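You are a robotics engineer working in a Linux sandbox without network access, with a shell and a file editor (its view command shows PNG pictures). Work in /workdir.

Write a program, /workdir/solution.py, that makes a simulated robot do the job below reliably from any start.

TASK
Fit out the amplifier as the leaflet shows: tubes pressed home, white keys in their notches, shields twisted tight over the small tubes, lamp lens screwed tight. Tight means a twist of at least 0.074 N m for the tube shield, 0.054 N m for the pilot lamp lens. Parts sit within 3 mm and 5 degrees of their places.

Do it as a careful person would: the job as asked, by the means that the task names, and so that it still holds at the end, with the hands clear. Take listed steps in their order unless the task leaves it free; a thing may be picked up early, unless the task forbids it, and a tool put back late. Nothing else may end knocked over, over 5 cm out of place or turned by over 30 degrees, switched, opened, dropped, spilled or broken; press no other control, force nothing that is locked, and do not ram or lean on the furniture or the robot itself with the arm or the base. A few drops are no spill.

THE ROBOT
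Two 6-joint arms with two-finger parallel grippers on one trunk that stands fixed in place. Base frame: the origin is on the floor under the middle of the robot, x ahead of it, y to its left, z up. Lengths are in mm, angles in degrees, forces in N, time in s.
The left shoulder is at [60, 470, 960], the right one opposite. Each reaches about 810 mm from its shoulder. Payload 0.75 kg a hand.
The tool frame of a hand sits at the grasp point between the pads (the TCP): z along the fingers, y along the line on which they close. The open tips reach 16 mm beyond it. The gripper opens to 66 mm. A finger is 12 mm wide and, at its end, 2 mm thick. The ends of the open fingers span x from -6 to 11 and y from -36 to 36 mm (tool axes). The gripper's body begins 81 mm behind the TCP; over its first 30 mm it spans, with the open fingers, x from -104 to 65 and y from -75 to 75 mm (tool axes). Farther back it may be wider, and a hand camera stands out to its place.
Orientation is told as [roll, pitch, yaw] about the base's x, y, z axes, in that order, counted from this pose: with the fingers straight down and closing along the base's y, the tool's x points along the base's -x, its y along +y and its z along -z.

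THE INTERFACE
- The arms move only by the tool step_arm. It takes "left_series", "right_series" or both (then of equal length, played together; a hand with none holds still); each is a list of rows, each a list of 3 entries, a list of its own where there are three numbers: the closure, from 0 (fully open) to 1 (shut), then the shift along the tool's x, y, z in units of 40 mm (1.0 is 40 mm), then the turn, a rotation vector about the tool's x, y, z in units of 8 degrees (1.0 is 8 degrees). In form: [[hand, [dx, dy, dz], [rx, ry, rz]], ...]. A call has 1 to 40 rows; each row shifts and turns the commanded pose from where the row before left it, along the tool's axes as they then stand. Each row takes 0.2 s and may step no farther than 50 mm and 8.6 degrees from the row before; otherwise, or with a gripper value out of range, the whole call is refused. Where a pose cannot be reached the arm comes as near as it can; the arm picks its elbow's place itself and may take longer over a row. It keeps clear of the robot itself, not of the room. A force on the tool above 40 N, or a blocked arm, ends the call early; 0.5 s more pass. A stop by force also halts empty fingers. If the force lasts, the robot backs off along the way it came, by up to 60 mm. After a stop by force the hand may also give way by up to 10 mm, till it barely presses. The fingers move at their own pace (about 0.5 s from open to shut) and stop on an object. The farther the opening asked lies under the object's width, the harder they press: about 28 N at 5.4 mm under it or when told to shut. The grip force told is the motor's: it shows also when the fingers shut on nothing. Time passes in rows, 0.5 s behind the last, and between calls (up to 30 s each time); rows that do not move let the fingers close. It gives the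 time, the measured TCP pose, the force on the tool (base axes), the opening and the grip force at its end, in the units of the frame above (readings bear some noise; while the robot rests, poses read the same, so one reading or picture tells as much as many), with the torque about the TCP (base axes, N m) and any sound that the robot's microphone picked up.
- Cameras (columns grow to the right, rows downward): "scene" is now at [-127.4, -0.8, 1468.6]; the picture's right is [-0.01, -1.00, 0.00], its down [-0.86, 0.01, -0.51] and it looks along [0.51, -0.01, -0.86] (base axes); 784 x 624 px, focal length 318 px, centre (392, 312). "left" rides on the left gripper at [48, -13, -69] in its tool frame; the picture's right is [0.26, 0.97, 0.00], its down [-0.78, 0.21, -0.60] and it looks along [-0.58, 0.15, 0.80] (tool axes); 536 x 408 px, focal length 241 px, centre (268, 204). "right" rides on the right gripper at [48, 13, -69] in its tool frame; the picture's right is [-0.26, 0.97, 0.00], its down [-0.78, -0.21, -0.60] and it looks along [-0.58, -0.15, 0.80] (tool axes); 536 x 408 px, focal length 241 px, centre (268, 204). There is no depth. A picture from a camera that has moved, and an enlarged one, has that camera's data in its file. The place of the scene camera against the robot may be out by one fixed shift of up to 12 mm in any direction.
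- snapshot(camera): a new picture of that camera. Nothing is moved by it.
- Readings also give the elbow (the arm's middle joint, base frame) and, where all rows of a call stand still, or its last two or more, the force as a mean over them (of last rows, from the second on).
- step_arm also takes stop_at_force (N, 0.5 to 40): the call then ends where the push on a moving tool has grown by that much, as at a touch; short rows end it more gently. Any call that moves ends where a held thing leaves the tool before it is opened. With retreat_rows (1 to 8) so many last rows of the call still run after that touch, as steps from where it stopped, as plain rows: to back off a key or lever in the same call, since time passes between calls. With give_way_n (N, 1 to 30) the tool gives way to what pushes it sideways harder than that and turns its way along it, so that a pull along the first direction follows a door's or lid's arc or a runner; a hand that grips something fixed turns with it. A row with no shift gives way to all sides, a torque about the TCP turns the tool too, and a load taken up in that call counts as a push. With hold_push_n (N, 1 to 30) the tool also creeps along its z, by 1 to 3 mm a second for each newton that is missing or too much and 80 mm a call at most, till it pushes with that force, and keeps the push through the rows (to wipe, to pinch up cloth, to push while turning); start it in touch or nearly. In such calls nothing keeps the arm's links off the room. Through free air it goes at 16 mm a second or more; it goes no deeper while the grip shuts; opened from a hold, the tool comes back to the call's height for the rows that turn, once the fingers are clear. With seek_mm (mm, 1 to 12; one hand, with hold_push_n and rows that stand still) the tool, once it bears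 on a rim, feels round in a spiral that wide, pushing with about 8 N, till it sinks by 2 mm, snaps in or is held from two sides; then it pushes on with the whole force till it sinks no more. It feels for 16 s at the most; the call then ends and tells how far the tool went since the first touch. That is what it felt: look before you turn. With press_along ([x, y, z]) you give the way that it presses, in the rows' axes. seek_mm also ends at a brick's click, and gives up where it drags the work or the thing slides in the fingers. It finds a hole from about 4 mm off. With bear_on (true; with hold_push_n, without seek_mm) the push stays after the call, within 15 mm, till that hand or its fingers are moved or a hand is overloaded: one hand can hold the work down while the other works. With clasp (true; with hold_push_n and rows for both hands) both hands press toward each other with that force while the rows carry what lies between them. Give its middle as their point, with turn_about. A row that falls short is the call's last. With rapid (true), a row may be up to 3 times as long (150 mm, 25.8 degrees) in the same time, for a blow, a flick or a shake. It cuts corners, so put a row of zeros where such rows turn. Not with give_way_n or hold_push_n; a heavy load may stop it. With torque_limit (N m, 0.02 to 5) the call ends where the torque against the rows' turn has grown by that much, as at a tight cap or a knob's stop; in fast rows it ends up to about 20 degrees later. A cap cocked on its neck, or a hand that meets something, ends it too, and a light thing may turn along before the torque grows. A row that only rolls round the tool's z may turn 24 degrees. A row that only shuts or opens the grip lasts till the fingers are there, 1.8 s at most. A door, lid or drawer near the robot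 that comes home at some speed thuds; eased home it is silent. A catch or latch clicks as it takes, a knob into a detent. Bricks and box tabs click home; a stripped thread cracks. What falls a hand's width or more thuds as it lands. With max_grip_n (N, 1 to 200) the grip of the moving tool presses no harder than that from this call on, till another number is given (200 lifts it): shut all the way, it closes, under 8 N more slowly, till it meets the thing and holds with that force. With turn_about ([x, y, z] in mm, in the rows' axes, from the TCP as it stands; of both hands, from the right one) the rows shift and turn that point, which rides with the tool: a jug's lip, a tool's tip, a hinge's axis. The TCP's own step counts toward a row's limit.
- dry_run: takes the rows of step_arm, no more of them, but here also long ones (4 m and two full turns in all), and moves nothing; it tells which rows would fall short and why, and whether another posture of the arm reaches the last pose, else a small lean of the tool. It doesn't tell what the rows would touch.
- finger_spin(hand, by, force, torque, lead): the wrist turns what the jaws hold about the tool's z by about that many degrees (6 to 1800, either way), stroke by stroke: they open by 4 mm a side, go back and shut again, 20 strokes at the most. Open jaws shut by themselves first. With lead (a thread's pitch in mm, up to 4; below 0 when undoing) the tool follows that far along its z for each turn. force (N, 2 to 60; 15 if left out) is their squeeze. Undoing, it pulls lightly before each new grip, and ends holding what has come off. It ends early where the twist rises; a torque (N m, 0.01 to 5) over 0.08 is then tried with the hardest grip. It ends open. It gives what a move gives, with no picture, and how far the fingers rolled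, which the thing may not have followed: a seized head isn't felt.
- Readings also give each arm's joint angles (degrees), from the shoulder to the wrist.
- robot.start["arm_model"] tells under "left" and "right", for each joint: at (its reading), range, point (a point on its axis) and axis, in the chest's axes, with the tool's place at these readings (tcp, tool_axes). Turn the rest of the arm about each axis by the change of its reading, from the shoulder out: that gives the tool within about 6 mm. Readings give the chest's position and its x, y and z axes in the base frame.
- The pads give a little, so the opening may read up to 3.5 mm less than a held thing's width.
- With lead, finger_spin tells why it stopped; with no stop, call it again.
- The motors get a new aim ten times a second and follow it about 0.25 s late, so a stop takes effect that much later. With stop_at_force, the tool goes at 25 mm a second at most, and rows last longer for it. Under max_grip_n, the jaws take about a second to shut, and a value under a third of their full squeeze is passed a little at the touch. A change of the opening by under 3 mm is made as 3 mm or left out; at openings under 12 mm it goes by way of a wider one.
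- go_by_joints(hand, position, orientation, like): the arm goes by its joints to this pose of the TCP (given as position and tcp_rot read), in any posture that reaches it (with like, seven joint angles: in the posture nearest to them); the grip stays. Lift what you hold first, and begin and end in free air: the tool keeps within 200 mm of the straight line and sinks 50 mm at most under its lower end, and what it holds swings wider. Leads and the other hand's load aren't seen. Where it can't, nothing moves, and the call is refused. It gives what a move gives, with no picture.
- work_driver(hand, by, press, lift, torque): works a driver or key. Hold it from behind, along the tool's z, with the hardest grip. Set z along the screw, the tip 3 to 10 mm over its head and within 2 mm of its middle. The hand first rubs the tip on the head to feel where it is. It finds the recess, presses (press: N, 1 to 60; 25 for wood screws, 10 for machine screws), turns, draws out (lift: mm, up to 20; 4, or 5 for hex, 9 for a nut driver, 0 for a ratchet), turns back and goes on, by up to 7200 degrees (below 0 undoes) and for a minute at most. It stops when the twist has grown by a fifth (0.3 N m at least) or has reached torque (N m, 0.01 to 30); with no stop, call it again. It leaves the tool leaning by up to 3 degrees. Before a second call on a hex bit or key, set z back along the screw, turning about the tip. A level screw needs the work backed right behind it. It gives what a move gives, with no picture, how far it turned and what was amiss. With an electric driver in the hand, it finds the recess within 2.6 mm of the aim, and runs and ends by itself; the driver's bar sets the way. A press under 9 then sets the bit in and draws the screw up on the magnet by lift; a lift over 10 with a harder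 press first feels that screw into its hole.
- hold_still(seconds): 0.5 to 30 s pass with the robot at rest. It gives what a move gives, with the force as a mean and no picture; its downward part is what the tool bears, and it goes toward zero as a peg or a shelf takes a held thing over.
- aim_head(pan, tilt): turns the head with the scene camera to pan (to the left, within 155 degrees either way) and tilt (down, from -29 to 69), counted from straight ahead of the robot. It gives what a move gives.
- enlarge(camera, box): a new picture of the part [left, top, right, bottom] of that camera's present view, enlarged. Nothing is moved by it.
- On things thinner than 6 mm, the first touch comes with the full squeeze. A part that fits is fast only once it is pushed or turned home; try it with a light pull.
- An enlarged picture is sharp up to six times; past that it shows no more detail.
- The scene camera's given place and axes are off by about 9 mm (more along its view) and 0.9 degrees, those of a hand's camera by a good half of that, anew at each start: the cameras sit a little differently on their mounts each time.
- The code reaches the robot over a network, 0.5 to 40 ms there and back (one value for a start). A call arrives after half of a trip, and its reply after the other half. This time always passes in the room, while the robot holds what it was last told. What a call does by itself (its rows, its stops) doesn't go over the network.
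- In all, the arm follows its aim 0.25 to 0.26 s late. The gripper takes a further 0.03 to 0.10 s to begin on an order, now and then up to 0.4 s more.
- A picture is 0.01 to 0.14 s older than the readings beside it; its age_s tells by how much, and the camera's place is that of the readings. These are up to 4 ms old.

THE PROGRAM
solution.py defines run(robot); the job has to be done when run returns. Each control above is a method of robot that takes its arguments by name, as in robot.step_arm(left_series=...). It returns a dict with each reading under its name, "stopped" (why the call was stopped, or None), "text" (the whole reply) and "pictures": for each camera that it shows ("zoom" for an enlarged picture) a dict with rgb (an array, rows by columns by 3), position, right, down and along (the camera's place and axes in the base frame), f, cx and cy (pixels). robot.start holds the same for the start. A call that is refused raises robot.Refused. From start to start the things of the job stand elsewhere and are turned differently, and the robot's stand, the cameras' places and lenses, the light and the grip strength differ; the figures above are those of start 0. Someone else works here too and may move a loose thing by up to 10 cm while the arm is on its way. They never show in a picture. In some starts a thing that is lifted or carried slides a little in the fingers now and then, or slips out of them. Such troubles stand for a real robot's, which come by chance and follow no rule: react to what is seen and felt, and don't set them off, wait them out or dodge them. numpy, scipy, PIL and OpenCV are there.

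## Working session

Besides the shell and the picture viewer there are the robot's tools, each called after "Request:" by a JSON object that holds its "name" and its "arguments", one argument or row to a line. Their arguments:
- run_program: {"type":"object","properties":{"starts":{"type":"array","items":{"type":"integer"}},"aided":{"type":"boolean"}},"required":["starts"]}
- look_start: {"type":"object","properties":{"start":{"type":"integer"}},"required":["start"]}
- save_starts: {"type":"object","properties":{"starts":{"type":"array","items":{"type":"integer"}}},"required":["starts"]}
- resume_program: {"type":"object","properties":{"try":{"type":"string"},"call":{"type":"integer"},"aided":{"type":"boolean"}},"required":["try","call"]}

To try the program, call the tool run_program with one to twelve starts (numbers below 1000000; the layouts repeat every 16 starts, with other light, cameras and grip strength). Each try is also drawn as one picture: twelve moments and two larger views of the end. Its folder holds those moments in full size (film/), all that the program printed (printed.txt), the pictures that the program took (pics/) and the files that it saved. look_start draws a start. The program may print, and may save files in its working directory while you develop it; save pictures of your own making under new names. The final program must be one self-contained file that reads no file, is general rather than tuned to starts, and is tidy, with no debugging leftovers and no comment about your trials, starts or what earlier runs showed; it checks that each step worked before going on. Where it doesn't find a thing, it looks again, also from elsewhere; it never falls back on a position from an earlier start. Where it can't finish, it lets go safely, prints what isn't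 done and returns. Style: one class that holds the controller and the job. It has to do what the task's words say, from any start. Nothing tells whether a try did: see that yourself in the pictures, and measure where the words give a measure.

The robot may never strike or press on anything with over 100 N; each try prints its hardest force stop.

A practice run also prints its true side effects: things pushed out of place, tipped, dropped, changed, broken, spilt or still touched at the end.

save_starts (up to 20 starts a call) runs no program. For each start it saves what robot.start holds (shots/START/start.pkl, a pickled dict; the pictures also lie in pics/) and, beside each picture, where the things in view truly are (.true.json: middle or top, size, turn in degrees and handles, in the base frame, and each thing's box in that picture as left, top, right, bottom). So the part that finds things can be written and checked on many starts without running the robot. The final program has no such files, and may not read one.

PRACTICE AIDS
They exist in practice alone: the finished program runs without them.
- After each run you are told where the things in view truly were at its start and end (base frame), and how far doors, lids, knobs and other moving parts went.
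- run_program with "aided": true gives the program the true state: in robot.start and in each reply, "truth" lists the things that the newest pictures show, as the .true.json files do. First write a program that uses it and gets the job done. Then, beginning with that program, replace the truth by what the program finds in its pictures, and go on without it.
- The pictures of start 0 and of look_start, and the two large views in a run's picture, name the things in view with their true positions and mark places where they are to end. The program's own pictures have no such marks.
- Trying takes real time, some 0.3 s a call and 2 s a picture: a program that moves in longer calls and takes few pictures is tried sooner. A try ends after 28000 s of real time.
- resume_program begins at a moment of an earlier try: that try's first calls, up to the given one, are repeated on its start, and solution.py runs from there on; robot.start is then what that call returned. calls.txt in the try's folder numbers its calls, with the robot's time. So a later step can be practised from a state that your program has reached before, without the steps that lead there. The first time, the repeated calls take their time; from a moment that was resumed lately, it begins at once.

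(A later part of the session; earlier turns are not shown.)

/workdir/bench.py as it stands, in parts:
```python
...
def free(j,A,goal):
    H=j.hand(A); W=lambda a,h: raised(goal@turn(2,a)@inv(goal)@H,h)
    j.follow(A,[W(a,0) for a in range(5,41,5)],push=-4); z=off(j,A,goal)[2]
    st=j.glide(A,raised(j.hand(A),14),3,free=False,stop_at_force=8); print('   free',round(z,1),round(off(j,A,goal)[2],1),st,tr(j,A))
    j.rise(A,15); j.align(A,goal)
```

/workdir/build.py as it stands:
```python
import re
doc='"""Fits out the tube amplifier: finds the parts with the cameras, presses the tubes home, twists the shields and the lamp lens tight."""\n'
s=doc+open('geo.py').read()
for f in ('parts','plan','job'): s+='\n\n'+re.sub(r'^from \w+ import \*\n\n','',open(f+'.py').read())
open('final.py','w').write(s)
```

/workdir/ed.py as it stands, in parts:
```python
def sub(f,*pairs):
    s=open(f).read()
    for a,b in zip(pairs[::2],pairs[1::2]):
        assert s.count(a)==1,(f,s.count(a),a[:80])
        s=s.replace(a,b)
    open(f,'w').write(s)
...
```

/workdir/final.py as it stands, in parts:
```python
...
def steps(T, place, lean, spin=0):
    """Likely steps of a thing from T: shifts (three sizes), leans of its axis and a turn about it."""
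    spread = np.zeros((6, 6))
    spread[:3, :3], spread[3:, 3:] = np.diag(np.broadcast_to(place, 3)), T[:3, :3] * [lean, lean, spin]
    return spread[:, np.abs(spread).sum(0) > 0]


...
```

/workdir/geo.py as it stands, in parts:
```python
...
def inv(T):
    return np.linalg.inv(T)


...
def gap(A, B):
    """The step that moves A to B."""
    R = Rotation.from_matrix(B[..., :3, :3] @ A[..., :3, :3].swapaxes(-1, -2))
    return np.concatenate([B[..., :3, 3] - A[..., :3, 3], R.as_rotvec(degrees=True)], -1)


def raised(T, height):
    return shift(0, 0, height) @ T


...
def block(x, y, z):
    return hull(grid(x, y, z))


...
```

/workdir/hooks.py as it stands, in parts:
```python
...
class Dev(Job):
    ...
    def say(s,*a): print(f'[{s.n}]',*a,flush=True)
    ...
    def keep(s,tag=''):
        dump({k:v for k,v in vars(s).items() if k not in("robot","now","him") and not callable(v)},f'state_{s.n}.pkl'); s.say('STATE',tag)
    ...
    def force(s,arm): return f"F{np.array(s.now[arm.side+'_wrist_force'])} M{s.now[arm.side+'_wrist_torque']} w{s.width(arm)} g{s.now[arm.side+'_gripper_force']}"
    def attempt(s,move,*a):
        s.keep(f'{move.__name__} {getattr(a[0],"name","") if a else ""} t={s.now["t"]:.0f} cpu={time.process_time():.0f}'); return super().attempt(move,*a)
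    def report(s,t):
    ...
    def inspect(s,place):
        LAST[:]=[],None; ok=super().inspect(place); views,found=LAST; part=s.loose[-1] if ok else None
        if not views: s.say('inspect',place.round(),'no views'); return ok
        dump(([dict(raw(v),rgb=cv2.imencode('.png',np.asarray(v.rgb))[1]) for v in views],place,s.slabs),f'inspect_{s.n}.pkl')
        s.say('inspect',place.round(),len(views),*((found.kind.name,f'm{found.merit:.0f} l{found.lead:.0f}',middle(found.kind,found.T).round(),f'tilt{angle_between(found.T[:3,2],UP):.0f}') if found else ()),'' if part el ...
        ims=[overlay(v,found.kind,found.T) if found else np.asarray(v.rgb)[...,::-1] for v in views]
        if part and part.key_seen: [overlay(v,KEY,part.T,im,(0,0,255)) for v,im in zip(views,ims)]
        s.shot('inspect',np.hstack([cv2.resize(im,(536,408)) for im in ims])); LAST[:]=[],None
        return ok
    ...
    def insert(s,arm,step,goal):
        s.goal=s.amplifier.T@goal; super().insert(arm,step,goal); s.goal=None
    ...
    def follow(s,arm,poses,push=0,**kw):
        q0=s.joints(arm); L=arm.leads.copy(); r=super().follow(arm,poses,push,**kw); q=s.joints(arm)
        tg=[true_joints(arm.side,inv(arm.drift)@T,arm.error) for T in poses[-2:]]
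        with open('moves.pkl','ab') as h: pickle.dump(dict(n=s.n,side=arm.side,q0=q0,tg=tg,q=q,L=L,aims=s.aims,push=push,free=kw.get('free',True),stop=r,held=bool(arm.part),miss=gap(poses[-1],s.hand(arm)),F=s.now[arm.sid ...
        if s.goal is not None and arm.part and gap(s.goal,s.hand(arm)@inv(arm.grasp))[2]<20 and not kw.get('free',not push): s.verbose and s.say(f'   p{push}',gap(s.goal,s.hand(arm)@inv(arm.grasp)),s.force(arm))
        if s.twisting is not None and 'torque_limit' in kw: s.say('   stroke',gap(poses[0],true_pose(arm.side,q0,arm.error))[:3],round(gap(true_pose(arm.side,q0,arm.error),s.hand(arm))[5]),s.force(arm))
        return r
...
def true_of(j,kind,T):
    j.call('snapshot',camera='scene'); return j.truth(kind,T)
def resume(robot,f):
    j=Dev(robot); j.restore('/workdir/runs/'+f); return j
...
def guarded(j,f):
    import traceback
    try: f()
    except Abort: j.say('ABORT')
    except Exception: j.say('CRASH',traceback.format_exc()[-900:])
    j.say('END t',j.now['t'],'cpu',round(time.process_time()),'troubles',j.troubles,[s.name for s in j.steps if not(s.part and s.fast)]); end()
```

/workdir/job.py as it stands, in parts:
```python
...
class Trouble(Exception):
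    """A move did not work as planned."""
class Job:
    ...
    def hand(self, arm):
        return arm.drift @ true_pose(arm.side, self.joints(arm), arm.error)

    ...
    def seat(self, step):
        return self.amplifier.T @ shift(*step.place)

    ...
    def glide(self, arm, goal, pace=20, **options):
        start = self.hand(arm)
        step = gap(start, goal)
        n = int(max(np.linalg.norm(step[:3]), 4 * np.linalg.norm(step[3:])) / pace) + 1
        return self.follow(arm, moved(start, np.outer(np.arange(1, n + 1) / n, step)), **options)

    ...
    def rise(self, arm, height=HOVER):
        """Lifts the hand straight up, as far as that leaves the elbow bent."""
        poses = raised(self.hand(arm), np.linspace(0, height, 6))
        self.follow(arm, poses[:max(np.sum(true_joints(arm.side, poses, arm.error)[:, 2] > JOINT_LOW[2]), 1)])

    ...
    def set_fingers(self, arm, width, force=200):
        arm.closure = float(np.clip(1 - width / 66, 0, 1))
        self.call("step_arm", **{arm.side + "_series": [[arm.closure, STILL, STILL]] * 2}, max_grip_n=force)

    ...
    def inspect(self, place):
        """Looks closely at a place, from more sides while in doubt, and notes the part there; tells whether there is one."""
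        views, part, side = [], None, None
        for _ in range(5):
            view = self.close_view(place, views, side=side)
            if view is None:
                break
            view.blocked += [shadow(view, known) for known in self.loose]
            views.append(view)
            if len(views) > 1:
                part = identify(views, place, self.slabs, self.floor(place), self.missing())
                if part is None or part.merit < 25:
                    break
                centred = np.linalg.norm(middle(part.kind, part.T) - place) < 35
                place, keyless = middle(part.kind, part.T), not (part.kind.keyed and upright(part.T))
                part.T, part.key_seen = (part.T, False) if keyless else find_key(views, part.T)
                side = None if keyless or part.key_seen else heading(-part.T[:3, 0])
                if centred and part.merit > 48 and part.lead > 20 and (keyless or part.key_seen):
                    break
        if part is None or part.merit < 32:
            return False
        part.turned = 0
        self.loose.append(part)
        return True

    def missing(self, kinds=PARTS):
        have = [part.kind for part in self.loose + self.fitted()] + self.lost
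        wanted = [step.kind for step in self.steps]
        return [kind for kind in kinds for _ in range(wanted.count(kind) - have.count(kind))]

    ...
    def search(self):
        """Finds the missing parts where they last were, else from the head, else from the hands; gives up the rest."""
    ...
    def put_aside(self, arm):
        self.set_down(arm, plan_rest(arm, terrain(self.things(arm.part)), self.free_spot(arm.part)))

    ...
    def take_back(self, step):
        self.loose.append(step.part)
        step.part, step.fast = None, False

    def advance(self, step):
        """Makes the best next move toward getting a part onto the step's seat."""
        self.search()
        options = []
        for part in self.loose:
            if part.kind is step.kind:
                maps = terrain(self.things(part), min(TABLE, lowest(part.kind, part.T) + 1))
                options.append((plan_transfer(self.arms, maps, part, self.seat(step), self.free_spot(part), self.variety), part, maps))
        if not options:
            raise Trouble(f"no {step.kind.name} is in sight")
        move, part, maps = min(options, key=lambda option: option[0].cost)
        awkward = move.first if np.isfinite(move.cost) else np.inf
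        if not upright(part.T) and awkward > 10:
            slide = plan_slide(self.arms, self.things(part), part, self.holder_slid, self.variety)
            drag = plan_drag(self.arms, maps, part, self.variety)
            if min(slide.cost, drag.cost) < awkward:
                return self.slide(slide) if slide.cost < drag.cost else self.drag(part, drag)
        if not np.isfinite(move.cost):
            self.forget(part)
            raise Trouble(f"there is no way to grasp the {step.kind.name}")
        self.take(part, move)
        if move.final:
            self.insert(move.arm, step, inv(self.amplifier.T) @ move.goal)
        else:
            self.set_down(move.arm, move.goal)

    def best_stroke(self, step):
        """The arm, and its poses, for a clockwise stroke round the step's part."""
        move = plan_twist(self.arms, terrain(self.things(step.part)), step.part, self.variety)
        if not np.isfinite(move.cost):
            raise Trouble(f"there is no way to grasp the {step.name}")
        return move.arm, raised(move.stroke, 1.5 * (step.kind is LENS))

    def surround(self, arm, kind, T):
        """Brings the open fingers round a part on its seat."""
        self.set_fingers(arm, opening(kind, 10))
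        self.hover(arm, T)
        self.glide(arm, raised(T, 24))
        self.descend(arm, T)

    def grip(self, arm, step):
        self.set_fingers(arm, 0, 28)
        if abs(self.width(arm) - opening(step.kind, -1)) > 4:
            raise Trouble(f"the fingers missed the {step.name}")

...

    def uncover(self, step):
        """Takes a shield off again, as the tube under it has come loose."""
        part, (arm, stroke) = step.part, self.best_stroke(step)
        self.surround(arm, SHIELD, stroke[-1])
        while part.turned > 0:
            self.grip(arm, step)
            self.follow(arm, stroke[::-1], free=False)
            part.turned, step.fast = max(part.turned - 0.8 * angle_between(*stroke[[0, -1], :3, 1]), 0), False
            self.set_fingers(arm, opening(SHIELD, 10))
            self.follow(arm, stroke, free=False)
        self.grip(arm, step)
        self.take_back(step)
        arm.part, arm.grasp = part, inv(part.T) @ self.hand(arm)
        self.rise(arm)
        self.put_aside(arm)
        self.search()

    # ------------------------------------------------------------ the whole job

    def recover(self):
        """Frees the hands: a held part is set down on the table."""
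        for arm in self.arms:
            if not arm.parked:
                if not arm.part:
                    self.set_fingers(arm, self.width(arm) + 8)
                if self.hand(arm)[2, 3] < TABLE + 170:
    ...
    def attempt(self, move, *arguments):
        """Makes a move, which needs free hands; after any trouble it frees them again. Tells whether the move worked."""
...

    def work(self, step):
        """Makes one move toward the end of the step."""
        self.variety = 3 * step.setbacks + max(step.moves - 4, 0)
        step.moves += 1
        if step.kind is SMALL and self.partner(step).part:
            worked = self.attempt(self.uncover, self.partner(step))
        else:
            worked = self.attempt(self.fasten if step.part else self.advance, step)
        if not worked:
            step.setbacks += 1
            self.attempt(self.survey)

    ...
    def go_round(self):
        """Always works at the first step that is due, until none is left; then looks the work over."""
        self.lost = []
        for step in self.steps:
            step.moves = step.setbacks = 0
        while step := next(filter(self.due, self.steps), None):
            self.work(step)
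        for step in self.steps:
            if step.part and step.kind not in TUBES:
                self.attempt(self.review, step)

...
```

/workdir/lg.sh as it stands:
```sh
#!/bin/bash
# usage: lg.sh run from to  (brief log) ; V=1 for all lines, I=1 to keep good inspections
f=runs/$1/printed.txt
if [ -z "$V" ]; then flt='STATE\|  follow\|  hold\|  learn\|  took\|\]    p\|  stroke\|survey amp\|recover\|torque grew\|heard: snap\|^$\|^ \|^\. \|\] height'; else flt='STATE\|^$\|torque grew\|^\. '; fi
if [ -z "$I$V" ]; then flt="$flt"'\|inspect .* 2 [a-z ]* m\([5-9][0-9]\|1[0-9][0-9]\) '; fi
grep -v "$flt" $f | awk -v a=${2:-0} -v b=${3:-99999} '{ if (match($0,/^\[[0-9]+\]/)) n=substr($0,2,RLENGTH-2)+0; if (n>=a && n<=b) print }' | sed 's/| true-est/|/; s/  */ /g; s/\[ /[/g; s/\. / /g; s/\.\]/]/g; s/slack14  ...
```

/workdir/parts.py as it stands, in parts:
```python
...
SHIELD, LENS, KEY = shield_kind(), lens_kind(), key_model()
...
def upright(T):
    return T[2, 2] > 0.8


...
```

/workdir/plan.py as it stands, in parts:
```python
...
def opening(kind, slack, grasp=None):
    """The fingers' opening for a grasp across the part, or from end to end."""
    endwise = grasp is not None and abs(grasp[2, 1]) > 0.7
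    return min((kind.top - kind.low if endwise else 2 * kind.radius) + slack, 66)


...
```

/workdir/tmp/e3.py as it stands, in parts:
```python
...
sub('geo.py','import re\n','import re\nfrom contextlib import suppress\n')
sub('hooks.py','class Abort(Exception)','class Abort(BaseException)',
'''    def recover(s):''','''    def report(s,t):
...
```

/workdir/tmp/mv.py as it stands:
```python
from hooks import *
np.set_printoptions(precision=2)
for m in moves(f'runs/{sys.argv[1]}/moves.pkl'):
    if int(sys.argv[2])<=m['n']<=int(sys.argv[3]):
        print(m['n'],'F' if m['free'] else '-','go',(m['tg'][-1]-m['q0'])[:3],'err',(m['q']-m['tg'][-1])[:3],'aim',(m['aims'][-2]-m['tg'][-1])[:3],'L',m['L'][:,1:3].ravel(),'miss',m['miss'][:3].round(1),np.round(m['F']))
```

```bash
cd /workdir && cat > solution.py <<'E'
import sys; sys.path.insert(0,'/workdir')
from hooks import *
def run(robot):
    j=resume(robot,'050_start51/state_667.pkl')
    def f():
        step=j.steps[6]; part=step.part
        arm,stroke=j.best_stroke(step)
        j.say(arm.side,len(stroke))
        j.surround(arm,SHIELD,stroke[-1]); j.grip(arm,step)
        j.say('gripped',j.force(arm),true_of(j,SHIELD,part.T))
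        for k in range(0,len(stroke)-4,4):
            S=stroke[::-1][k:k+5]
            j.follow(arm,S[1:] if k else S[:1],free=False); T=S[-1] if k else S[0]
            j.say(k,'turned',j.force(arm),gap(T,j.hand(arm)),true_of(j,SHIELD,part.T),[t['yaw'] for t in j.now['truth'] if 'shield' in t['name']])
            st=j.follow(arm,raised(T,np.array([2,4,6])),free=False,stop_at_force=14)
            j.say(k,'pulled',st,j.force(arm),gap(T,j.hand(arm)),true_of(j,SHIELD,part.T))
            if k>=12: break
    guarded(j,f)
E
```

```text
(no output)
```

Request:
{"name": "resume_program", "arguments": {
  "try": "050_start51",
  "call": 667,
  "aided": true
}}

```text
start 51: the program ran to its end; ended at 899 s after 25 calls; force stops 0; side effects: amp shield2 is still touched; picture: runs/052_start51/film.png
truly, at the start (base frame, mm): amplifier chassis middle [570.0, 35.0, 801.0], turned -90.0 degrees; power tube middle [582.0, 414.0, 793.0], turned -50.0 degrees; power tube middle [582.0, 346.0, 793.0], turned -145.0 degrees; rectifier tube middle [582.0, 216.0, 779.0], turned 60.0 degrees; small glass tube middle [523.0, 415.0, 779.0], turned -90.0 degrees; small glass tube middle [481.0, 332.0, 750.0], turned 171.0 degrees; small glass tube middle [527.0, 227.0, 750.0], turned -89.0 degrees; tube shield middle [632.0, -193.0, 754.0], turned -18.0 degrees; tube shield middle [503.0, -210.0, 762.0], turned 103.0 degrees; tube shield middle [558.0, -245.0, 763.0], turned -115.0 degrees; pilot lamp lens middle [530.0, -348.0, 758.0], turned 141.0 degrees; tube holder middle [555.0, 345.0, 749.0], turned -90.0 degrees; red patch lead middle [692.0, 380.0, 748.0]; red plug middle [671.0, 486.0, 751.0], turned 0.0 degrees; grey cable mat middle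 [730.0, 405.0, 742.0], turned -90.0 degrees; red plug middle [711.0, 486.0, 751.0], turned 0.0 degrees
truly, at the end (base frame, mm): amplifier chassis middle [568.0, 34.0, 801.0], turned -89.0 degrees; power tube middle [604.0, 35.0, 841.0], turned -89.0 degrees; power tube middle [604.0, 93.0, 841.0], turned -90.0 degrees; rectifier tube middle [605.0, -23.0, 835.0], turned -92.0 degrees; small glass tube middle [528.0, 149.0, 826.0], turned -55.0 degrees; small glass tube middle [529.0, 9.0, 824.0], turned 122.0 degrees; small glass tube middle [528.0, 79.0, 824.0], turned 166.0 degrees; tube shield middle [632.0, -193.0, 754.0], turned -18.0 degrees; tube shield middle [503.0, -210.0, 762.0], turned 105.0 degrees; tube shield middle [530.0, 148.0, 839.0], turned -55.0 degrees; pilot lamp lens middle [530.0, -348.0, 758.0], turned 141.0 degrees; tube holder middle [572.0, 346.0, 749.0], turned -90.0 degrees; red patch lead middle [692.0, 380.0, 748.0]; amplifier leaflet middle [815.0, 29.0, 873.0], turned -94.0 degrees; grey cable mat middle [730.0, 405.0, 742.0], turned -90.0 degrees; blue patch lead middle [769.0, 380.0, 748.0]
4 turned F[-2.2  2.3 -5.2] M[0.02, -0.17, -0.37] w25.4 g26.2 [-3.  -0.5 -5.3  0.6  0.3 -1.7] | true-est [1.  0.7 0.9] tilt 0/0 [-18.0, 105.0, -99.0]
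[684] 4 pulled None F[ 4.1 -2.8  0. ] M[0.1, 0.08, 0.0] w25.7 g25.9 [-1.   0.   5.2 -0.   0.4 -0.1] | true-est [ 3.   0.7 11.9] tilt 1/0
[686] 8 turned F[ 2.1 -2.3  0.7] M[0.16, 0.2, -0.04] w25.4 g25.4 [-1.2 -1.5  1.2  0.2  0.1 -0.3] | true-est [ 3.  -0.3  7.9] tilt 0/0 [-18.0, 105.0, -77.0]
[688] 8 pulled None F[ 3.  -2.8  0. ] M[0.16, 0.15, 0.02] w25.4 g25.3 [-1.  -1.7  5.3 -0.1  0.3  0.1] | true-est [ 3.  -0.3 11.9] tilt 0/0
[690] 12 turned F[-0.9 -0.3  0.1] M[0.07, 0.1, -0.03] w25.4 g25.4 [-2.8 -0.4  1.3  0.   0.4  0. ] | true-est [3.  0.7 7.9] tilt 0/0 [-18.0, 105.0, -55.0]
[692] 12 pulled None F[ 3.5 -3.8  0.2] M[0.16, 0.12, 0.01] w25.4 g25.9 [-2.3 -1.7  5.5 -0.1  0.4 -0. ] | true-est [ 4.  -0.3 11.9] tilt 1/0
[692] END t 898.5 cpu 1 troubles 0 ['small tube 1', 'tube shield 1', 'tube shield 2', 'tube shield 3', 'pilot lamp lens']
.                                                                                                                                                                                                                                                                                                                                                                                                                                                                                                                                                                                                                                                                                                                                                                                                                                                                                                                                                                                                                                                                                                                                                                                                                                                                                                                                                                                                                                                                                                                                                            .
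```

```bash
cd /workdir && cut -c1-220 runs/052_start51/printed.txt | head -14
```

```text
[667] left 25
[676] gripped F[ 2.6 -2.1  0.4] M[-0.01, -0.05, 0.0] w25.4 g26.7 | true-est [-0.   0.   0.9] tilt 0/0
[678] 0 turned F[ 6.5 -4.   2.6] M[0.2, 0.25, -0.02] w25.4 g25.9 [-2.5  1.4 -5.7  0.5  0.7 -0.2] | true-est [1.  0.7 0.9] tilt 0/0 [-18.0, 105.0, -105.0]
[679]   stop: step_arm stopped in row 3 (left hand): the force on the tool changed by as much as was asked; the commanded pose now li
[680] 0 pulled stopped in row 3 (left hand): the force on the tool changed by as much as was asked; the commanded pose now lies on the row's line, as far along as the tool got F[ 2.3 -0.2  0. ] M[0.15, 0.22, -0.02] w25.4
[682] 4 turned F[-2.2  2.3 -5.2] M[0.02, -0.17, -0.37] w25.4 g26.2 [-3.  -0.5 -5.3  0.6  0.3 -1.7] | true-est [1.  0.7 0.9] tilt 0/0 [-18.0, 105.0, -99.0]
[684] 4 pulled None F[ 4.1 -2.8  0. ] M[0.1, 0.08, 0.0] w25.7 g25.9 [-1.   0.   5.2 -0.   0.4 -0.1] | true-est [ 3.   0.7 11.9] tilt 1/0
[686] 8 turned F[ 2.1 -2.3  0.7] M[0.16, 0.2, -0.04] w25.4 g25.4 [-1.2 -1.5  1.2  0.2  0.1 -0.3] | true-est [ 3.  -0.3  7.9] tilt 0/0 [-18.0, 105.0, -77.0]
[688] 8 pulled None F[ 3.  -2.8  0. ] M[0.16, 0.15, 0.02] w25.4 g25.3 [-1.  -1.7  5.3 -0.1  0.3  0.1] | true-est [ 3.  -0.3 11.9] tilt 0/0
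[690] 12 turned F[-0.9 -0.3  0.1] M[0.07, 0.1, -0.03] w25.4 g25.4 [-2.8 -0.4  1.3  0.   0.4  0. ] | true-est [3.  0.7 7.9] tilt 0/0 [-18.0, 105.0, -55.0]
[692] 12 pulled None F[ 3.5 -3.8  0.2] M[0.16, 0.12, 0.01] w25.4 g25.9 [-2.3 -1.7  5.5 -0.1  0.4 -0. ] | true-est [ 4.  -0.3 11.9] tilt 1/0
[692] END t 898.5 cpu 1 troubles 0 ['small tube 1', 'tube shield 1', 'tube shield 2', 'tube shield 3', 'pilot lamp lens']
.                                                                                                                                                                                                                           
```

```bash
cd /workdir && mkdir -p old/c11 && cp geo.py parts.py plan.py job.py hooks.py old/c11/ && cat ed.py && cat > tmp/e4.py <<'E'
from ed import *
block('job.py','    def uncover(self, step):','    # ------------------------------------------------------------ the whole job','''    def uncover(self, step):
        """Twists a shield off again, as the tube under it has come loose; a light pull tells when it is free."""
        part, (arm, stroke) = step.part, self.best_stroke(step)
        step.fast, part.turned = False, 0
        for _ in range(5):
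            self.surround(arm, SHIELD, stroke[-1])
            self.grip(arm, step)
            self.follow(arm, stroke[::-1], free=False)
            grasp = inv(part.T) @ self.hand(arm)
            if not self.glide(arm, raised(self.hand(arm), 14), 2, free=False, stop_at_force=13):
                self.take_back(step)
                arm.part, arm.grasp = part, grasp
                self.rise(arm)
                return self.put_aside(arm)
            self.set_fingers(arm, opening(SHIELD, 10))
            self.rise(arm)
        raise Trouble(f"the {step.name} does not come off")

''')
sub('job.py','''        part.turned = 0
        self.loose.append(part)
        return True
''','''        self.note(part)
        return True

    def note(self, part):
        """Notes a part that has been found; a shield or the lens may have fallen onto its seat."""
        part.turned = 0
        for step in self.steps:
            if step.kind is part.kind and step.kind.thread and not step.part and upright(part.T):
                if np.linalg.norm(gap(self.seat(step), part.T)[:3]) < 7:
                    step.part, part.T = part, self.seat(step)
                    return
        self.loose.append(part)
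''','''        self.search()
        options = []
''','''        options = []
''','''    def work(self, step):''','''    def next_step(self):
        self.attempt(self.search)
        return next(filter(self.due, self.steps), None)

    def work(self, step):''','while step := next(filter(self.due, self.steps), None):','while step := self.next_step():')
sub('hooks.py','''        s.keep(f'{move.__name__}''','''        if move.__name__!='search' or s.missing(): s.keep(f'{move.__name__}''',"part=s.loose[-1] if ok else None","part=found if ok else None")
E
./py tmp/e4.py && cat > solution.py <<'E'
import sys; sys.path.insert(0,'/workdir')
from hooks import *
def run(robot):
    j=resume(robot,'050_start51/state_667.pkl')
    def f():
        for s in j.steps: s.moves=s.setbacks=0
        while (step:=j.next_step()) and step is not j.steps[7]:
            j.work(step)
        j.say('now with a tight shield'); j.steps[3].fast=False
        while (step:=j.next_step()) and step is not j.steps[7]:
            j.work(step)
    guarded(j,f)
E
grep -n "def attempt" -A2 hooks.py
```

```text
def sub(f,*pairs):
    s=open(f).read()
    for a,b in zip(pairs[::2],pairs[1::2]):
        assert s.count(a)==1,(f,s.count(a),a[:80])
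        s=s.replace(a,b)
    open(f,'w').write(s)
def block(f,start,end,new):
    s=open(f).read(); assert s.count(start)==1,(s.count(start),start)
    i=s.index(start); j=s.index(end,i+1) if end else len(s)
    open(f,'w').write(s[:i]+new+s[j:])
39:    def attempt(s,move,*a):
40-        if move.__name__!='search' or s.missing(): s.keep(f'{move.__name__} {getattr(a[0],"name","") if a else ""} t={s.now["t"]:.0f} cpu={time.process_time():.0f}'); return super().attempt(move,*a)
41-    def report(s,t):
```

```bash
cd /workdir && ./py - <<'E'
from ed import *
sub('hooks.py',"""cpu={time.process_time():.0f}'); return super().attempt(move,*a)""","""cpu={time.process_time():.0f}')
        return super().attempt(move,*a)""")
import hooks
E
```

```text
(no output)
```

Request:
{"name": "resume_program", "arguments": {
  "try": "050_start51",
  "call": 667
}}

```text
start 51: the program ran to its end; ended at 1237 s after 235 calls; force stops 0; side effects: none; picture: runs/053_start51/film.png
truly, at the start (base frame, mm): amplifier chassis middle [570.0, 35.0, 801.0], turned -90.0 degrees; power tube middle [582.0, 414.0, 793.0], turned -50.0 degrees; power tube middle [582.0, 346.0, 793.0], turned -145.0 degrees; rectifier tube middle [582.0, 216.0, 779.0], turned 60.0 degrees; small glass tube middle [523.0, 415.0, 779.0], turned -90.0 degrees; small glass tube middle [481.0, 332.0, 750.0], turned 171.0 degrees; small glass tube middle [527.0, 227.0, 750.0], turned -89.0 degrees; tube shield middle [632.0, -193.0, 754.0], turned -18.0 degrees; tube shield middle [503.0, -210.0, 762.0], turned 103.0 degrees; tube shield middle [558.0, -245.0, 763.0], turned -115.0 degrees; pilot lamp lens middle [530.0, -348.0, 758.0], turned 141.0 degrees; tube holder middle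 [555.0, 345.0, 749.0], turned -90.0 degrees; red patch lead middle [692.0, 380.0, 748.0]; red plug middle [671.0, 486.0, 751.0], turned 0.0 degrees; grey cable mat middle [730.0, 405.0, 742.0], turned -90.0 degrees; red plug middle [711.0, 486.0, 751.0], turned 0.0 degrees
truly, at the end (base frame, mm): amplifier chassis middle [570.0, 35.0, 801.0], turned -90.0 degrees; power tube middle [606.0, 35.0, 841.0], turned -90.0 degrees; power tube middle [606.0, 93.0, 841.0], turned -91.0 degrees; rectifier tube middle [606.0, -23.0, 835.0], turned -92.0 degrees; small glass tube middle [530.0, 150.0, 824.0], turned -102.0 degrees; small glass tube middle [530.0, 10.0, 824.0], turned 121.0 degrees; small glass tube middle [530.0, 80.0, 824.0], turned 165.0 degrees; tube shield middle [632.0, -193.0, 754.0], turned -18.0 degrees; tube shield middle [503.0, -210.0, 762.0], turned 105.0 degrees; tube shield middle [530.0, 150.0, 827.0], turned 124.0 degrees; pilot lamp lens middle [530.0, -348.0, 758.0], turned 141.0 degrees; tube holder middle [572.0, 346.0, 749.0], turned -90.0 degrees; amplifier leaflet middle [815.0, 29.0, 873.0], turned -94.0 degrees; red patch lead middle [692.0, 380.0, 748.0]; grey cable mat middle [730.0, 405.0, 742.0], turned -90.0 degrees; blue patch lead middle [769.0, 380.0, 748.0]
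.2 -0.1 -0.1]
[851]   hold 55 55 55 [ 0. -0. -0.  0.  0.  0.] 
[851]   learn left m0.65 n215 [ 0.1 -0.2 -0.2  0.  -0.1  0. ]
[858]    p0 [-0.8  0.3  6.6  0.1  0.1 -0. ] F[ 6.5 -4.9  2.5] M[0.07, 0.14, 0.0] w25.4 g33.8
[867] STATE fasten tube shield 1 t=1176 cpu=33
[871] height tube shield 1 0.5 m0.61/154 
[878] tighten tube shield 1 left 120 tilt10
[880]    stroke [-0.6 -0.5 -3.8] -120 F[ 1.7 -0.8 -0.2] M[-0.02, -0.12, 0.0] w25.4 g25.6
[885]   stop: step_arm stopped in row 22 (left hand): the torque grew by the amount asked; the commanded pose is now the measured one
[885]    stroke [-0.2 -0.4 -0.9] -106 F[ 1.7 -1.7  3.2] M[-0.03, 0.1, -0.1] w25.4 g25.7
[899]   stop: step_arm stopped in row 3 (left hand): the torque grew by the amount asked; the commanded pose is now the measured one
[899]    stroke [-0.5 -0.2 -0.1] -2 F[-2.7  3.1 -0.6] M[0.01, 0.01, -0.07] w26.0 g25.1
[900]   turned 227 True
[902] END t 1237.2 cpu 35 troubles 0 ['tube shield 2', 'tube shield 3', 'pilot lamp lens']
.                                                                                                                                                                                                                                                                                                                                                                                                                                                                                                                                                                                                                                                                                                                                                                                                                                                                                                                                                                                                                                                                                                                                                                                                                                                                                                                                                                                                                                                          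                                                                                                  .
```

```bash
cd /workdir && W=150 ./lg.sh 053_start51 667 960; V=1 ./lg.sh 053_start51 667 960 | grep "stroke\|turned"
```

```text
[667] uncover shield 1 0
[721] take shield left cost 0/2 depth0 beta10 -> seat
[762] tighten shield 1 left 120 tilt10
[776] turned 90 True
[778] now with a tight shield
[778] uncover shield 1 89.60373018293274
[828] heard: pop
[832] take shield left cost 0/2 depth0 beta10 -> seat
[878] tighten shield 1 left 120 tilt10
[900] turned 227 True
[902] END t 1237.2 cpu 35 troubles 0 ['tube shield 2', 'tube shield 3', 'pilot lamp lens']
[764] stroke [-1.2 -0.8 -1.3] -89 F[2.1 0 4.8] M[0.11, 0.2, -0.11] w25.4 g25.7
[775] stroke [-1.8 -1 -2.4] -1 F[-2.4 2.9 0.4] M[0.08, -0.04, -0.1] w25.7 g26.3
[776] turned 90 True
[880] stroke [-0.6 -0.5 -3.8] -120 F[1.7 -0.8 -0.2] M[-0.02, -0.12, 0.0] w25.4 g25.6
[885] stroke [-0.2 -0.4 -0.9] -106 F[1.7 -1.7 3.2] M[-0.03, 0.1, -0.1] w25.4 g25.7
[899] stroke [-0.5 -0.2 -0.1] -2 F[-2.7 3.1 -0.6] M[0.01, 0.01, -0.07] w26.0 g25.1
[900] turned 227 True
```

```bash
cd /workdir && V=1 W=150 ./lg.sh 053_start51 667 722;  V=1 W=150 ./lg.sh 053_start51 778 870; grep STATE runs/053_start51/printed.txt; ./py tmp/mv.py 053_start51 778 832
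```

```text
[667] uncover shield 1 0
[690] hold 81 83 83 [0.8 0.3 0.8 -0.1 -0.6 -0 ] 
[704] inspect [370 -0 770] 2 shield m68 [370 -0 770] tilt0 
[708] height small 1 -0.1 m0.27/169 
[718] heard: snap
[721] take shield left cost 0/2 depth0 beta10 -> seat
[778] now with a tight shield
[778] uncover shield 1 89.60373018293274
[798] hold 78 83 83 [0.7 -0.3 -1.3 -0.1 -0.5 -0 ] 
[815] inspect [372 0 770] 2 shield m64 [372 -1 770] tilt0 
[819] height small 1 -0.5 m0.24/169 
[828] heard: pop
[829] heard: snap
[832] take shield left cost 0/2 depth0 beta10 -> seat
[836] follow m0.55/152 [-0.2 -0.1 -0.1] 
[838] follow m0.61/150 [0.4 0.1 -0.4] 
[846] took F[2.8 -3.5 -1.8] M[-0.09, 0.02, 0.0] w25.4 g32.1 [-2.4 0.1 -6.4 0.6 0.4 0 ]
[849] hold 58 58 58 [-0.4 0.3 0.7 0 0 0 ] 
[849] learn left m0.60 n267 [0.2 0.4 -0.3 -0.2 -0.1 -0.1]
[851] hold 55 55 55 [0 -0 -0 0 0 0] 
[851] learn left m0.65 n215 [0.1 -0.2 -0.2 0 -0.1 0 ]
[858] p0 [-0.8 0.3 6.6 0.1 0.1 -0 ] F[6.5 -4.9 2.5] M[0.07, 0.14, 0.0] w25.4 g33.8
[667] STATE uncover tube shield 1 t=870 cpu=0
[694] STATE search  t=914 cpu=2
[704] STATE fasten small tube 1 t=924 cpu=8
[721] STATE advance tube shield 1 t=952 cpu=10
[752] STATE fasten tube shield 1 t=998 cpu=16
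[778] STATE uncover tube shield 1 t=1040 cpu=18
[805] STATE search  t=1088 cpu=19
[815] STATE fasten small tube 1 t=1098 cpu=25
[832] STATE advance tube shield 1 t=1125 cpu=27
[867] STATE fasten tube shield 1 t=1176 cpu=33
778 F go [ 0.03 -3.1  -7.75] err [ 0.02  0.64 -0.34] aim [ 0.09 -2.9  -0.85] L [ 0.19 -0.    0.04 -0.05] miss [-0.2  0.  -4.6] [ 7. -5.  2.]
786 F go [-0.17  3.15  5.83] err [-0.04  0.   -0.16] aim [-0.18 -0.18  0.2 ] L [ 0.19 -0.   -0.12  0.  ] miss [-0.4  1.3  0.6] [1. 0. 0.]
787 F go [0.04 0.1  0.36] err [-0.06  0.02 -0.62] aim [ 0.17 -0.18  0.22] L [ 0.18  0.02 -0.12  0.  ] miss [-0.2  0.7  2.9] [-5.  3. -2.]
788 F go [ 0.06 -0.02  0.62] err [ 0.02  0.   -0.05] aim [ 0.18 -3.06  0.31] L [ 0.18  0.11 -0.12  0.  ] miss [0.  0.5 0.1] [ 2. -1. -1.]
789 - go [-0.03  1.31  1.88] err [-0.02 -0.05  0.42] aim [-0.11 -0.18  0.32] L [ 0.18  0.12 -0.12  0.  ] miss [-1.   0.9 -1.7] [ 2. -1.  0.]
791 - go [ 5.9   0.66 -1.53] err [ 0.05  0.12 -0.08] aim [ 0.17 -0.18 -0.8 ] L [ 0.18  0.12 -0.12  0.  ] miss [-0.5 -0.7 -0.8] [ 6. -4.  4.]
792 - go [ 0.01 -0.86 -1.12] err [-0.02 -0.2  -0.28] aim [ 0.01 -3.07 -0.8 ] L [ 0.18  0.12 -0.12  0.  ] miss [ 0.3 -0.2  3.4] [-4.  4. -1.]
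793 F go [ 0.03 -2.17 -9.43] err [ 0.02 -0.37 -0.06] aim [ 0.09 -3.07 -0.8 ] L [ 0.18  0.12 -0.12  0.  ] miss [-0.7 -0.1  3.9] [ 2. -1.  0.]
799 F go [0.24 5.13 4.47] err [-0.08 -0.02 -0.19] aim [ 0.17 -0.2   0.32] L [ 0.18  0.12 -0.02  0.01] miss [0.9 0.3 1.2] [ 3. -3. -1.]
800 - go [0.08 0.85 0.47] err [-0.02 -0.48  0.41] aim [ 0.19 -0.2   0.35] L [ 0.19  0.15 -0.02  0.01] miss [-0.4  0.9  2.7] [-4.  6. -0.]
801 - go [ 0.02  0.48 -0.41] err [-0.08 -0.3   0.03] aim [ 0.19 -0.2  -0.79] L [ 0.19  0.15 -0.02  0.01] miss [ 1.5 -0.6  2.9] [ 2. -2.  0.]
802 - go [ 0.08  0.3  -0.03] err [-0.06 -0.18 -0.18] aim [ 0.19 -0.2  -0.79] L [ 0.19  0.15 -0.02  0.01] miss [ 1.2 -0.   2.6] [ 2. -2.  0.]
803 - go [0.06 0.18 0.18] err [-0.12 -0.17  0.  ] aim [ 0.19 -0.2   0.35] L [ 0.19  0.15 -0.02  0.01] miss [1.5 0.1 1.7] [ 4. -5.  0.]
805 F go [ 0.02 -4.99 -4.09] err [0.01 0.08 0.21] aim [ 0.09 -3.02 -0.79] L [ 0.19  0.15 -0.02  0.01] miss [-0.6  1.2 -2. ] [ 2. -2. -1.]
823 F go [-0.12  2.98  5.24] err [-0.01 -0.47  0.04] aim [-0.17 -0.18  0.35] L [ 0.19  0.15 -0.04 -0.02] miss [-1.5  0.8  4.2] [-6.  5. -1.]
824 F go [0.01 0.58 0.14] err [ 0.2  -0.3   0.82] aim [ 0.14 -0.06  0.34] L [ 0.3   0.14 -0.04 -0.02] miss [-3.3  0.1 -1.4] [ 4. -2.  0.]
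825 F go [-0.2   0.3  -0.82] err [ 0.05 -0.24  0.59] aim [-0.17  0.01 -0.82] L [ 0.38  0.02 -0.04 -0.02] miss [-2.2  0.5 -0.8] [ 3. -3. -0.]
826 F go [-0.05  0.24 -0.59] err [-0.03 -0.1   0.14] aim [-0.18  0.08 -0.91] L [ 0.44  0.02 -0.04 -0.11] miss [-0.2  0.2  0.2] [ 5. -5. -0.]
827 - go [0.02 1.44 1.63] err [-0.03  0.48  0.33] aim [0.06 0.1  0.22] L [ 0.46  0.02 -0.04 -0.13] miss [-1.5  1.1 -6.5] [ 6. -4. -1.]
829 F go [-0.    0.07  0.06] err [-0.03 -0.06  0.08] aim [-0.01  2.05  0.87] L [ 0.46  0.02 -0.04 -0.13] miss [ 0.2 -0.1  0.2] [-1.  2. 21.]
830 - go [ 0. -0.  0.] err [ 0.04  0.   -0.11] aim [ 0.   -1.66 -0.3 ] L [ 0.46  0.02 -0.04 -0.13] miss [-0.  -0.4  0.5] [-4.  3. -0.]
832 F go [ 0.03 -3.48 -7.05] err [ 0.   -0.48  0.4 ] aim [ 0.1  -3.   -0.93] L [ 0.46  0.02 -0.04 -0.13] miss [-1.7  0.8  2.5] [-6.  4. -2.]
```

```bash
cd /workdir && ./py build.py && cp final.py solution.py && ./py -m pyflakes final.py 2>&1 | head; wc -l final.py; grep -n "import" final.py
```

```text
python3.13: No module named pyflakes
1863 final.py
2:import re
3:from contextlib import suppress
4:from types import SimpleNamespace
6:import cv2
7:import numpy as np
8:from scipy.optimize import least_squares
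9:from scipy.spatial import ConvexHull
10:from scipy.spatial.transform import Rotation
```

Request:
{"name": "run_program", "arguments": {
  "starts": [48,70]
}}

```text
start 48: the program ran to its end; ended at 1331 s after 904 calls; force stops 0; side effects: none; picture: runs/054_start48/film.png
truly, at the start (base frame, mm): amplifier chassis middle [520.0, -65.0, 801.0], turned -90.0 degrees; power tube middle [529.0, 350.0, 793.0], turned -44.0 degrees; power tube middle [537.0, 284.0, 793.0], turned -139.0 degrees; rectifier tube middle [430.0, 400.0, 755.0], turned 128.0 degrees; small glass tube middle [427.0, 336.0, 750.0], turned 78.0 degrees; small glass tube middle [366.0, 184.0, 751.0], turned -176.0 degrees; small glass tube middle [435.0, 248.0, 750.0], turned 168.0 degrees; tube shield middle [584.0, -271.0, 757.0], turned -18.0 degrees; tube shield middle [420.0, -572.0, 754.0], turned 67.0 degrees; tube shield middle [557.0, -393.0, 763.0], turned -175.0 degrees; pilot lamp lens middle [586.0, -309.0, 749.0], turned 128.0 degrees; tube holder middle [510.0, 279.0, 749.0], turned -84.0 degrees; red patch lead middle [642.0, 280.0, 748.0]; red plug middle [621.0, 386.0, 751.0], turned 0.0 degrees; grey cable mat middle [680.0, 305.0, 742.0], turned -90.0 degrees; red plug middle [661.0, 386.0, 751.0], turned 0.0 degrees
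truly, at the end (base frame, mm): amplifier chassis middle [520.0, -65.0, 801.0], turned -90.0 degrees; power tube middle [556.0, -65.0, 841.0], turned -90.0 degrees; power tube middle [556.0, -7.0, 841.0], turned -89.0 degrees; rectifier tube middle [556.0, -123.0, 835.0], turned -90.0 degrees; small glass tube middle [480.0, 50.0, 824.0], turned 45.0 degrees; small glass tube middle [480.0, -90.0, 824.0], turned 166.0 degrees; tube shield middle [480.0, -90.0, 827.0], turned 41.0 degrees; tube shield middle [480.0, -20.0, 827.0], turned -120.0 degrees; tube shield middle [480.0, 50.0, 827.0], turned 122.0 degrees; pilot lamp lens middle [480.0, -175.0, 808.0], turned 67.0 degrees
The amplifier is fitted out.

start 70: the program ran to its end; ended at 1638 s after 1143 calls; force stops 0; side effects: none; picture: runs/054_start70/film.png
truly, at the start (base frame, mm): amplifier chassis middle [570.0, -65.0, 801.0], turned -90.0 degrees; power tube middle [582.0, 313.0, 793.0], turned -50.0 degrees; power tube middle [582.0, 246.0, 793.0], turned -145.0 degrees; rectifier tube middle [561.0, 116.0, 755.0], turned -96.0 degrees; small glass tube middle [475.0, 224.0, 750.0], turned 158.0 degrees; small glass tube middle [633.0, 145.0, 750.0], turned -111.0 degrees; small glass tube middle [478.0, 172.0, 750.0], turned -100.0 degrees; tube shield middle [537.0, -418.0, 763.0], turned 65.0 degrees; tube shield middle [509.0, -258.0, 760.0], turned 40.0 degrees; tube shield middle [626.0, -391.0, 761.0], turned -101.0 degrees; pilot lamp lens middle [538.0, -384.0, 758.0], turned -173.0 degrees; shield board middle [555.0, -355.0, 744.0], turned -90.0 degrees
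truly, at the end (base frame, mm): amplifier chassis middle [566.0, -67.0, 801.0], turned -91.0 degrees; power tube middle [602.0, -68.0, 841.0], turned -90.0 degrees; power tube middle [604.0, -10.0, 841.0], turned -90.0 degrees; rectifier tube middle [601.0, -126.0, 835.0], turned -91.0 degrees; small glass tube middle [529.0, 49.0, 824.0], turned 163.0 degrees; small glass tube middle [526.0, -91.0, 824.0], turned -85.0 degrees; small glass tube middle [527.0, -21.0, 824.0], turned 170.0 degrees; tube shield middle [527.0, -21.0, 827.0], turned 25.0 degrees; tube shield middle [526.0, -91.0, 827.0], turned 129.0 degrees; tube shield middle [529.0, 49.0, 827.0], turned 72.0 degrees; pilot lamp lens middle [523.0, -176.0, 808.0], turned 25.0 degrees
Trouble: the pilot lamp lens is not on its seat
The amplifier is fitted out.
```

View /workdir/runs/054_start70/film.png

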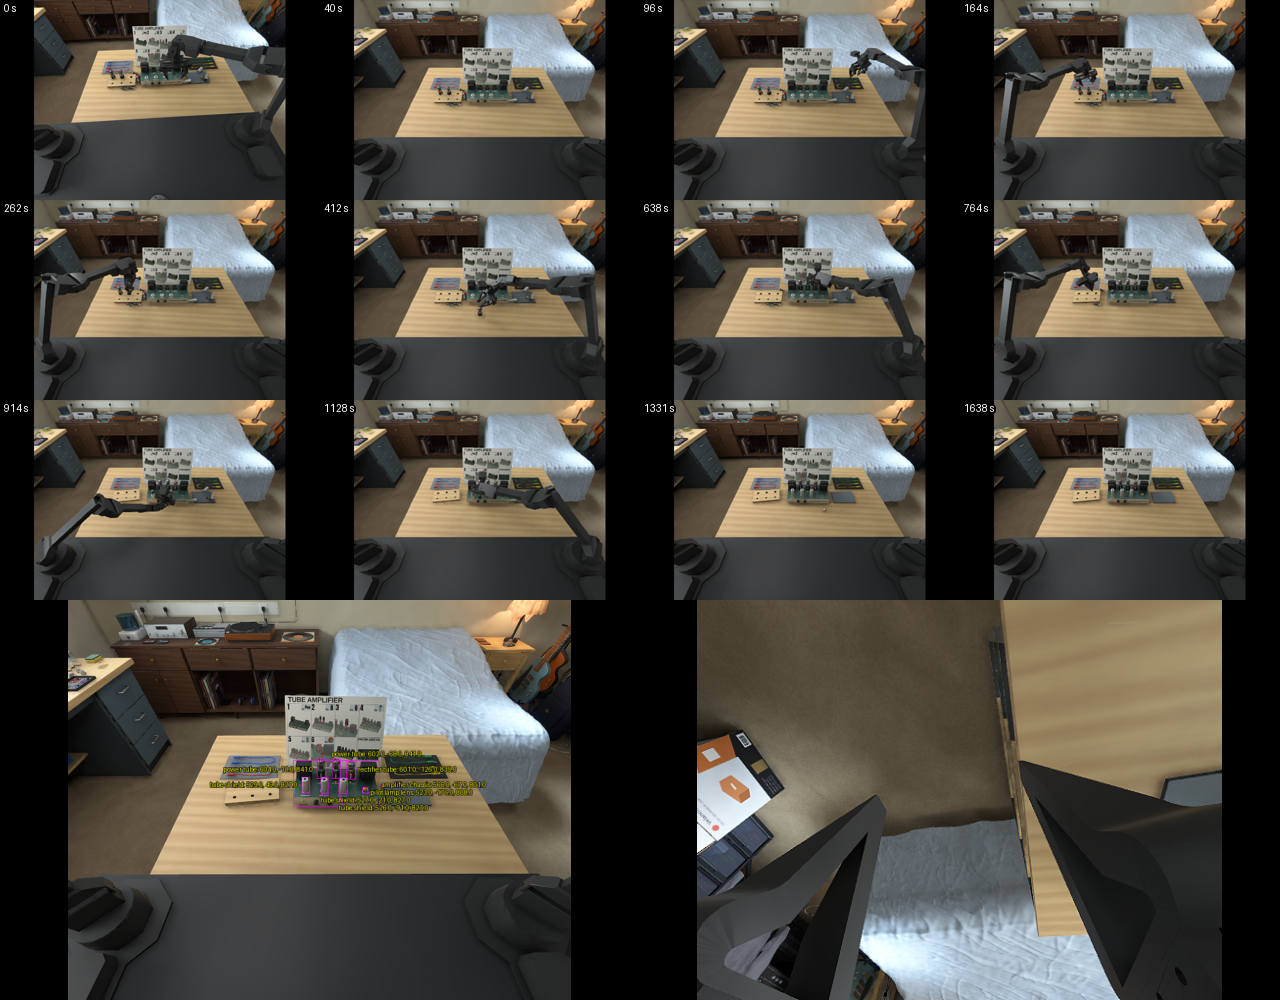

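```bash
cd /workdir; ls runs/054_start70; cat runs/054_start70/printed.txt; ls runs/054_start70/pics | tail -40 | tr '\n' ' '
```

```text
calls.txt
film
film.png
pics
printed.txt
solution.py
Trouble: the pilot lamp lens is not on its seat
The amplifier is fitted out.
755_zoom.json 755_zoom.png 757_zoom.json 757_zoom.png 770_zoom.json 770_zoom.png 772_zoom.json 772_zoom.png 795_zoom.json 795_zoom.png 834_zoom.json 834_zoom.png 836_zoom.json 836_zoom.png 847_zoom.json 847_zoom.png 849_zoom.json 849_zoom.png 868_zoom.json 868_zoom.png 905_zoom.json 905_zoom.png 907_zoom.json 907_zoom.png 919_zoom.json 919_zoom.png 921_zoom.json 921_zoom.png 941_zoom.json 941_zoom.png 978_zoom.json 978_zoom.png 980_zoom.json 980_zoom.png 988_zoom.json 988_zoom.png 990_zoom.json 990_zoom.png 999_zoom.json 999_zoom.png 
```

```bash
cd /workdir && ls runs/054_start70/pics | grep png | sort -n | tail -22 | tr '\n' ' '; sed -n '985,1012p' runs/054_start70/calls.txt | tr '\n' ';'; cat m.py | head -20; ./py m.py 2 640 runs/054_start70/pics/988_zoom.png runs/054_start70/pics/990_zoom.png runs/054_start70/pics/999_zoom.png runs/054_start70/pics/100[0-9]_zoom.png
```

```text
1028_zoom.png 1032_scene.png 1033_zoom.png 1034_zoom.png 1039_zoom.png 1045_zoom.png 1050_zoom.png 1052_zoom.png 1061_right.png 1069_zoom.png 1075_zoom.png 1081_zoom.png 1089_zoom.png 1091_zoom.png 1102_zoom.png 1104_zoom.png 1113_zoom.png 1119_zoom.png 1189_zoom.png 1193_zoom.png 1197_zoom.png 1201_zoom.png 985 1345.7 s go_by_joints;986 1346.7 s hold_still;987 1346.7 s enlarge;988 1351.9 s step_arm;989 1353.3 s go_by_joints;990 1354.5 s go_by_joints;991 1355.5 s hold_still;992 1355.5 s enlarge;993 1357.1 s step_arm;994 1357.1 s enlarge;995 1358.3 s step_arm;996 1359.4 s step_arm;997 1361.8 s step_arm;998 1363.0 s step_arm;999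 1365.1 s step_arm;1000 1366.4 s go_by_joints;1001 1367.6 s go_by_joints;1002 1368.6 s hold_still;1003 1368.6 s snapshot;1004 1370.5 s step_arm;1005 1372.7 s step_arm;1006 1373.9 s step_arm;1007 1376.0 s step_arm;1008 1377.5 s step_arm;1009 1378.5 s go_by_joints;1010 1379.5 s hold_still;1011 1379.5 s enlarge;1012 1381.0 s step_arm;import sys,cv2,glob,numpy as np
# usage: m.py cols width patterns...
cols,w=int(sys.argv[1]),int(sys.argv[2]); fs=[f for p in sys.argv[3:] for f in sorted(glob.glob(p))]
ims=[]
for f in fs:
    im=cv2.imread(f); im=cv2.resize(im,(w,int(im.shape[0]*w/im.shape[1])),interpolation=cv2.INTER_AREA); cv2.putText(im,f.split('/')[-1][:14],(3,14),0,.45,(0,255,255),1); ims.append(im)
h=max(i.shape[0] for i in ims); ims=[np.pad(i,((0,h-i.shape[0]),(0,0),(0,0))) for i in ims]; ims+=[ims[0]*0]*(-len(ims)%cols)
cv2.imwrite('/workdir/tmp/m.png',np.vstack([np.hstack(ims[i:i+cols]) for i in range(0,len(ims),cols)]))
```

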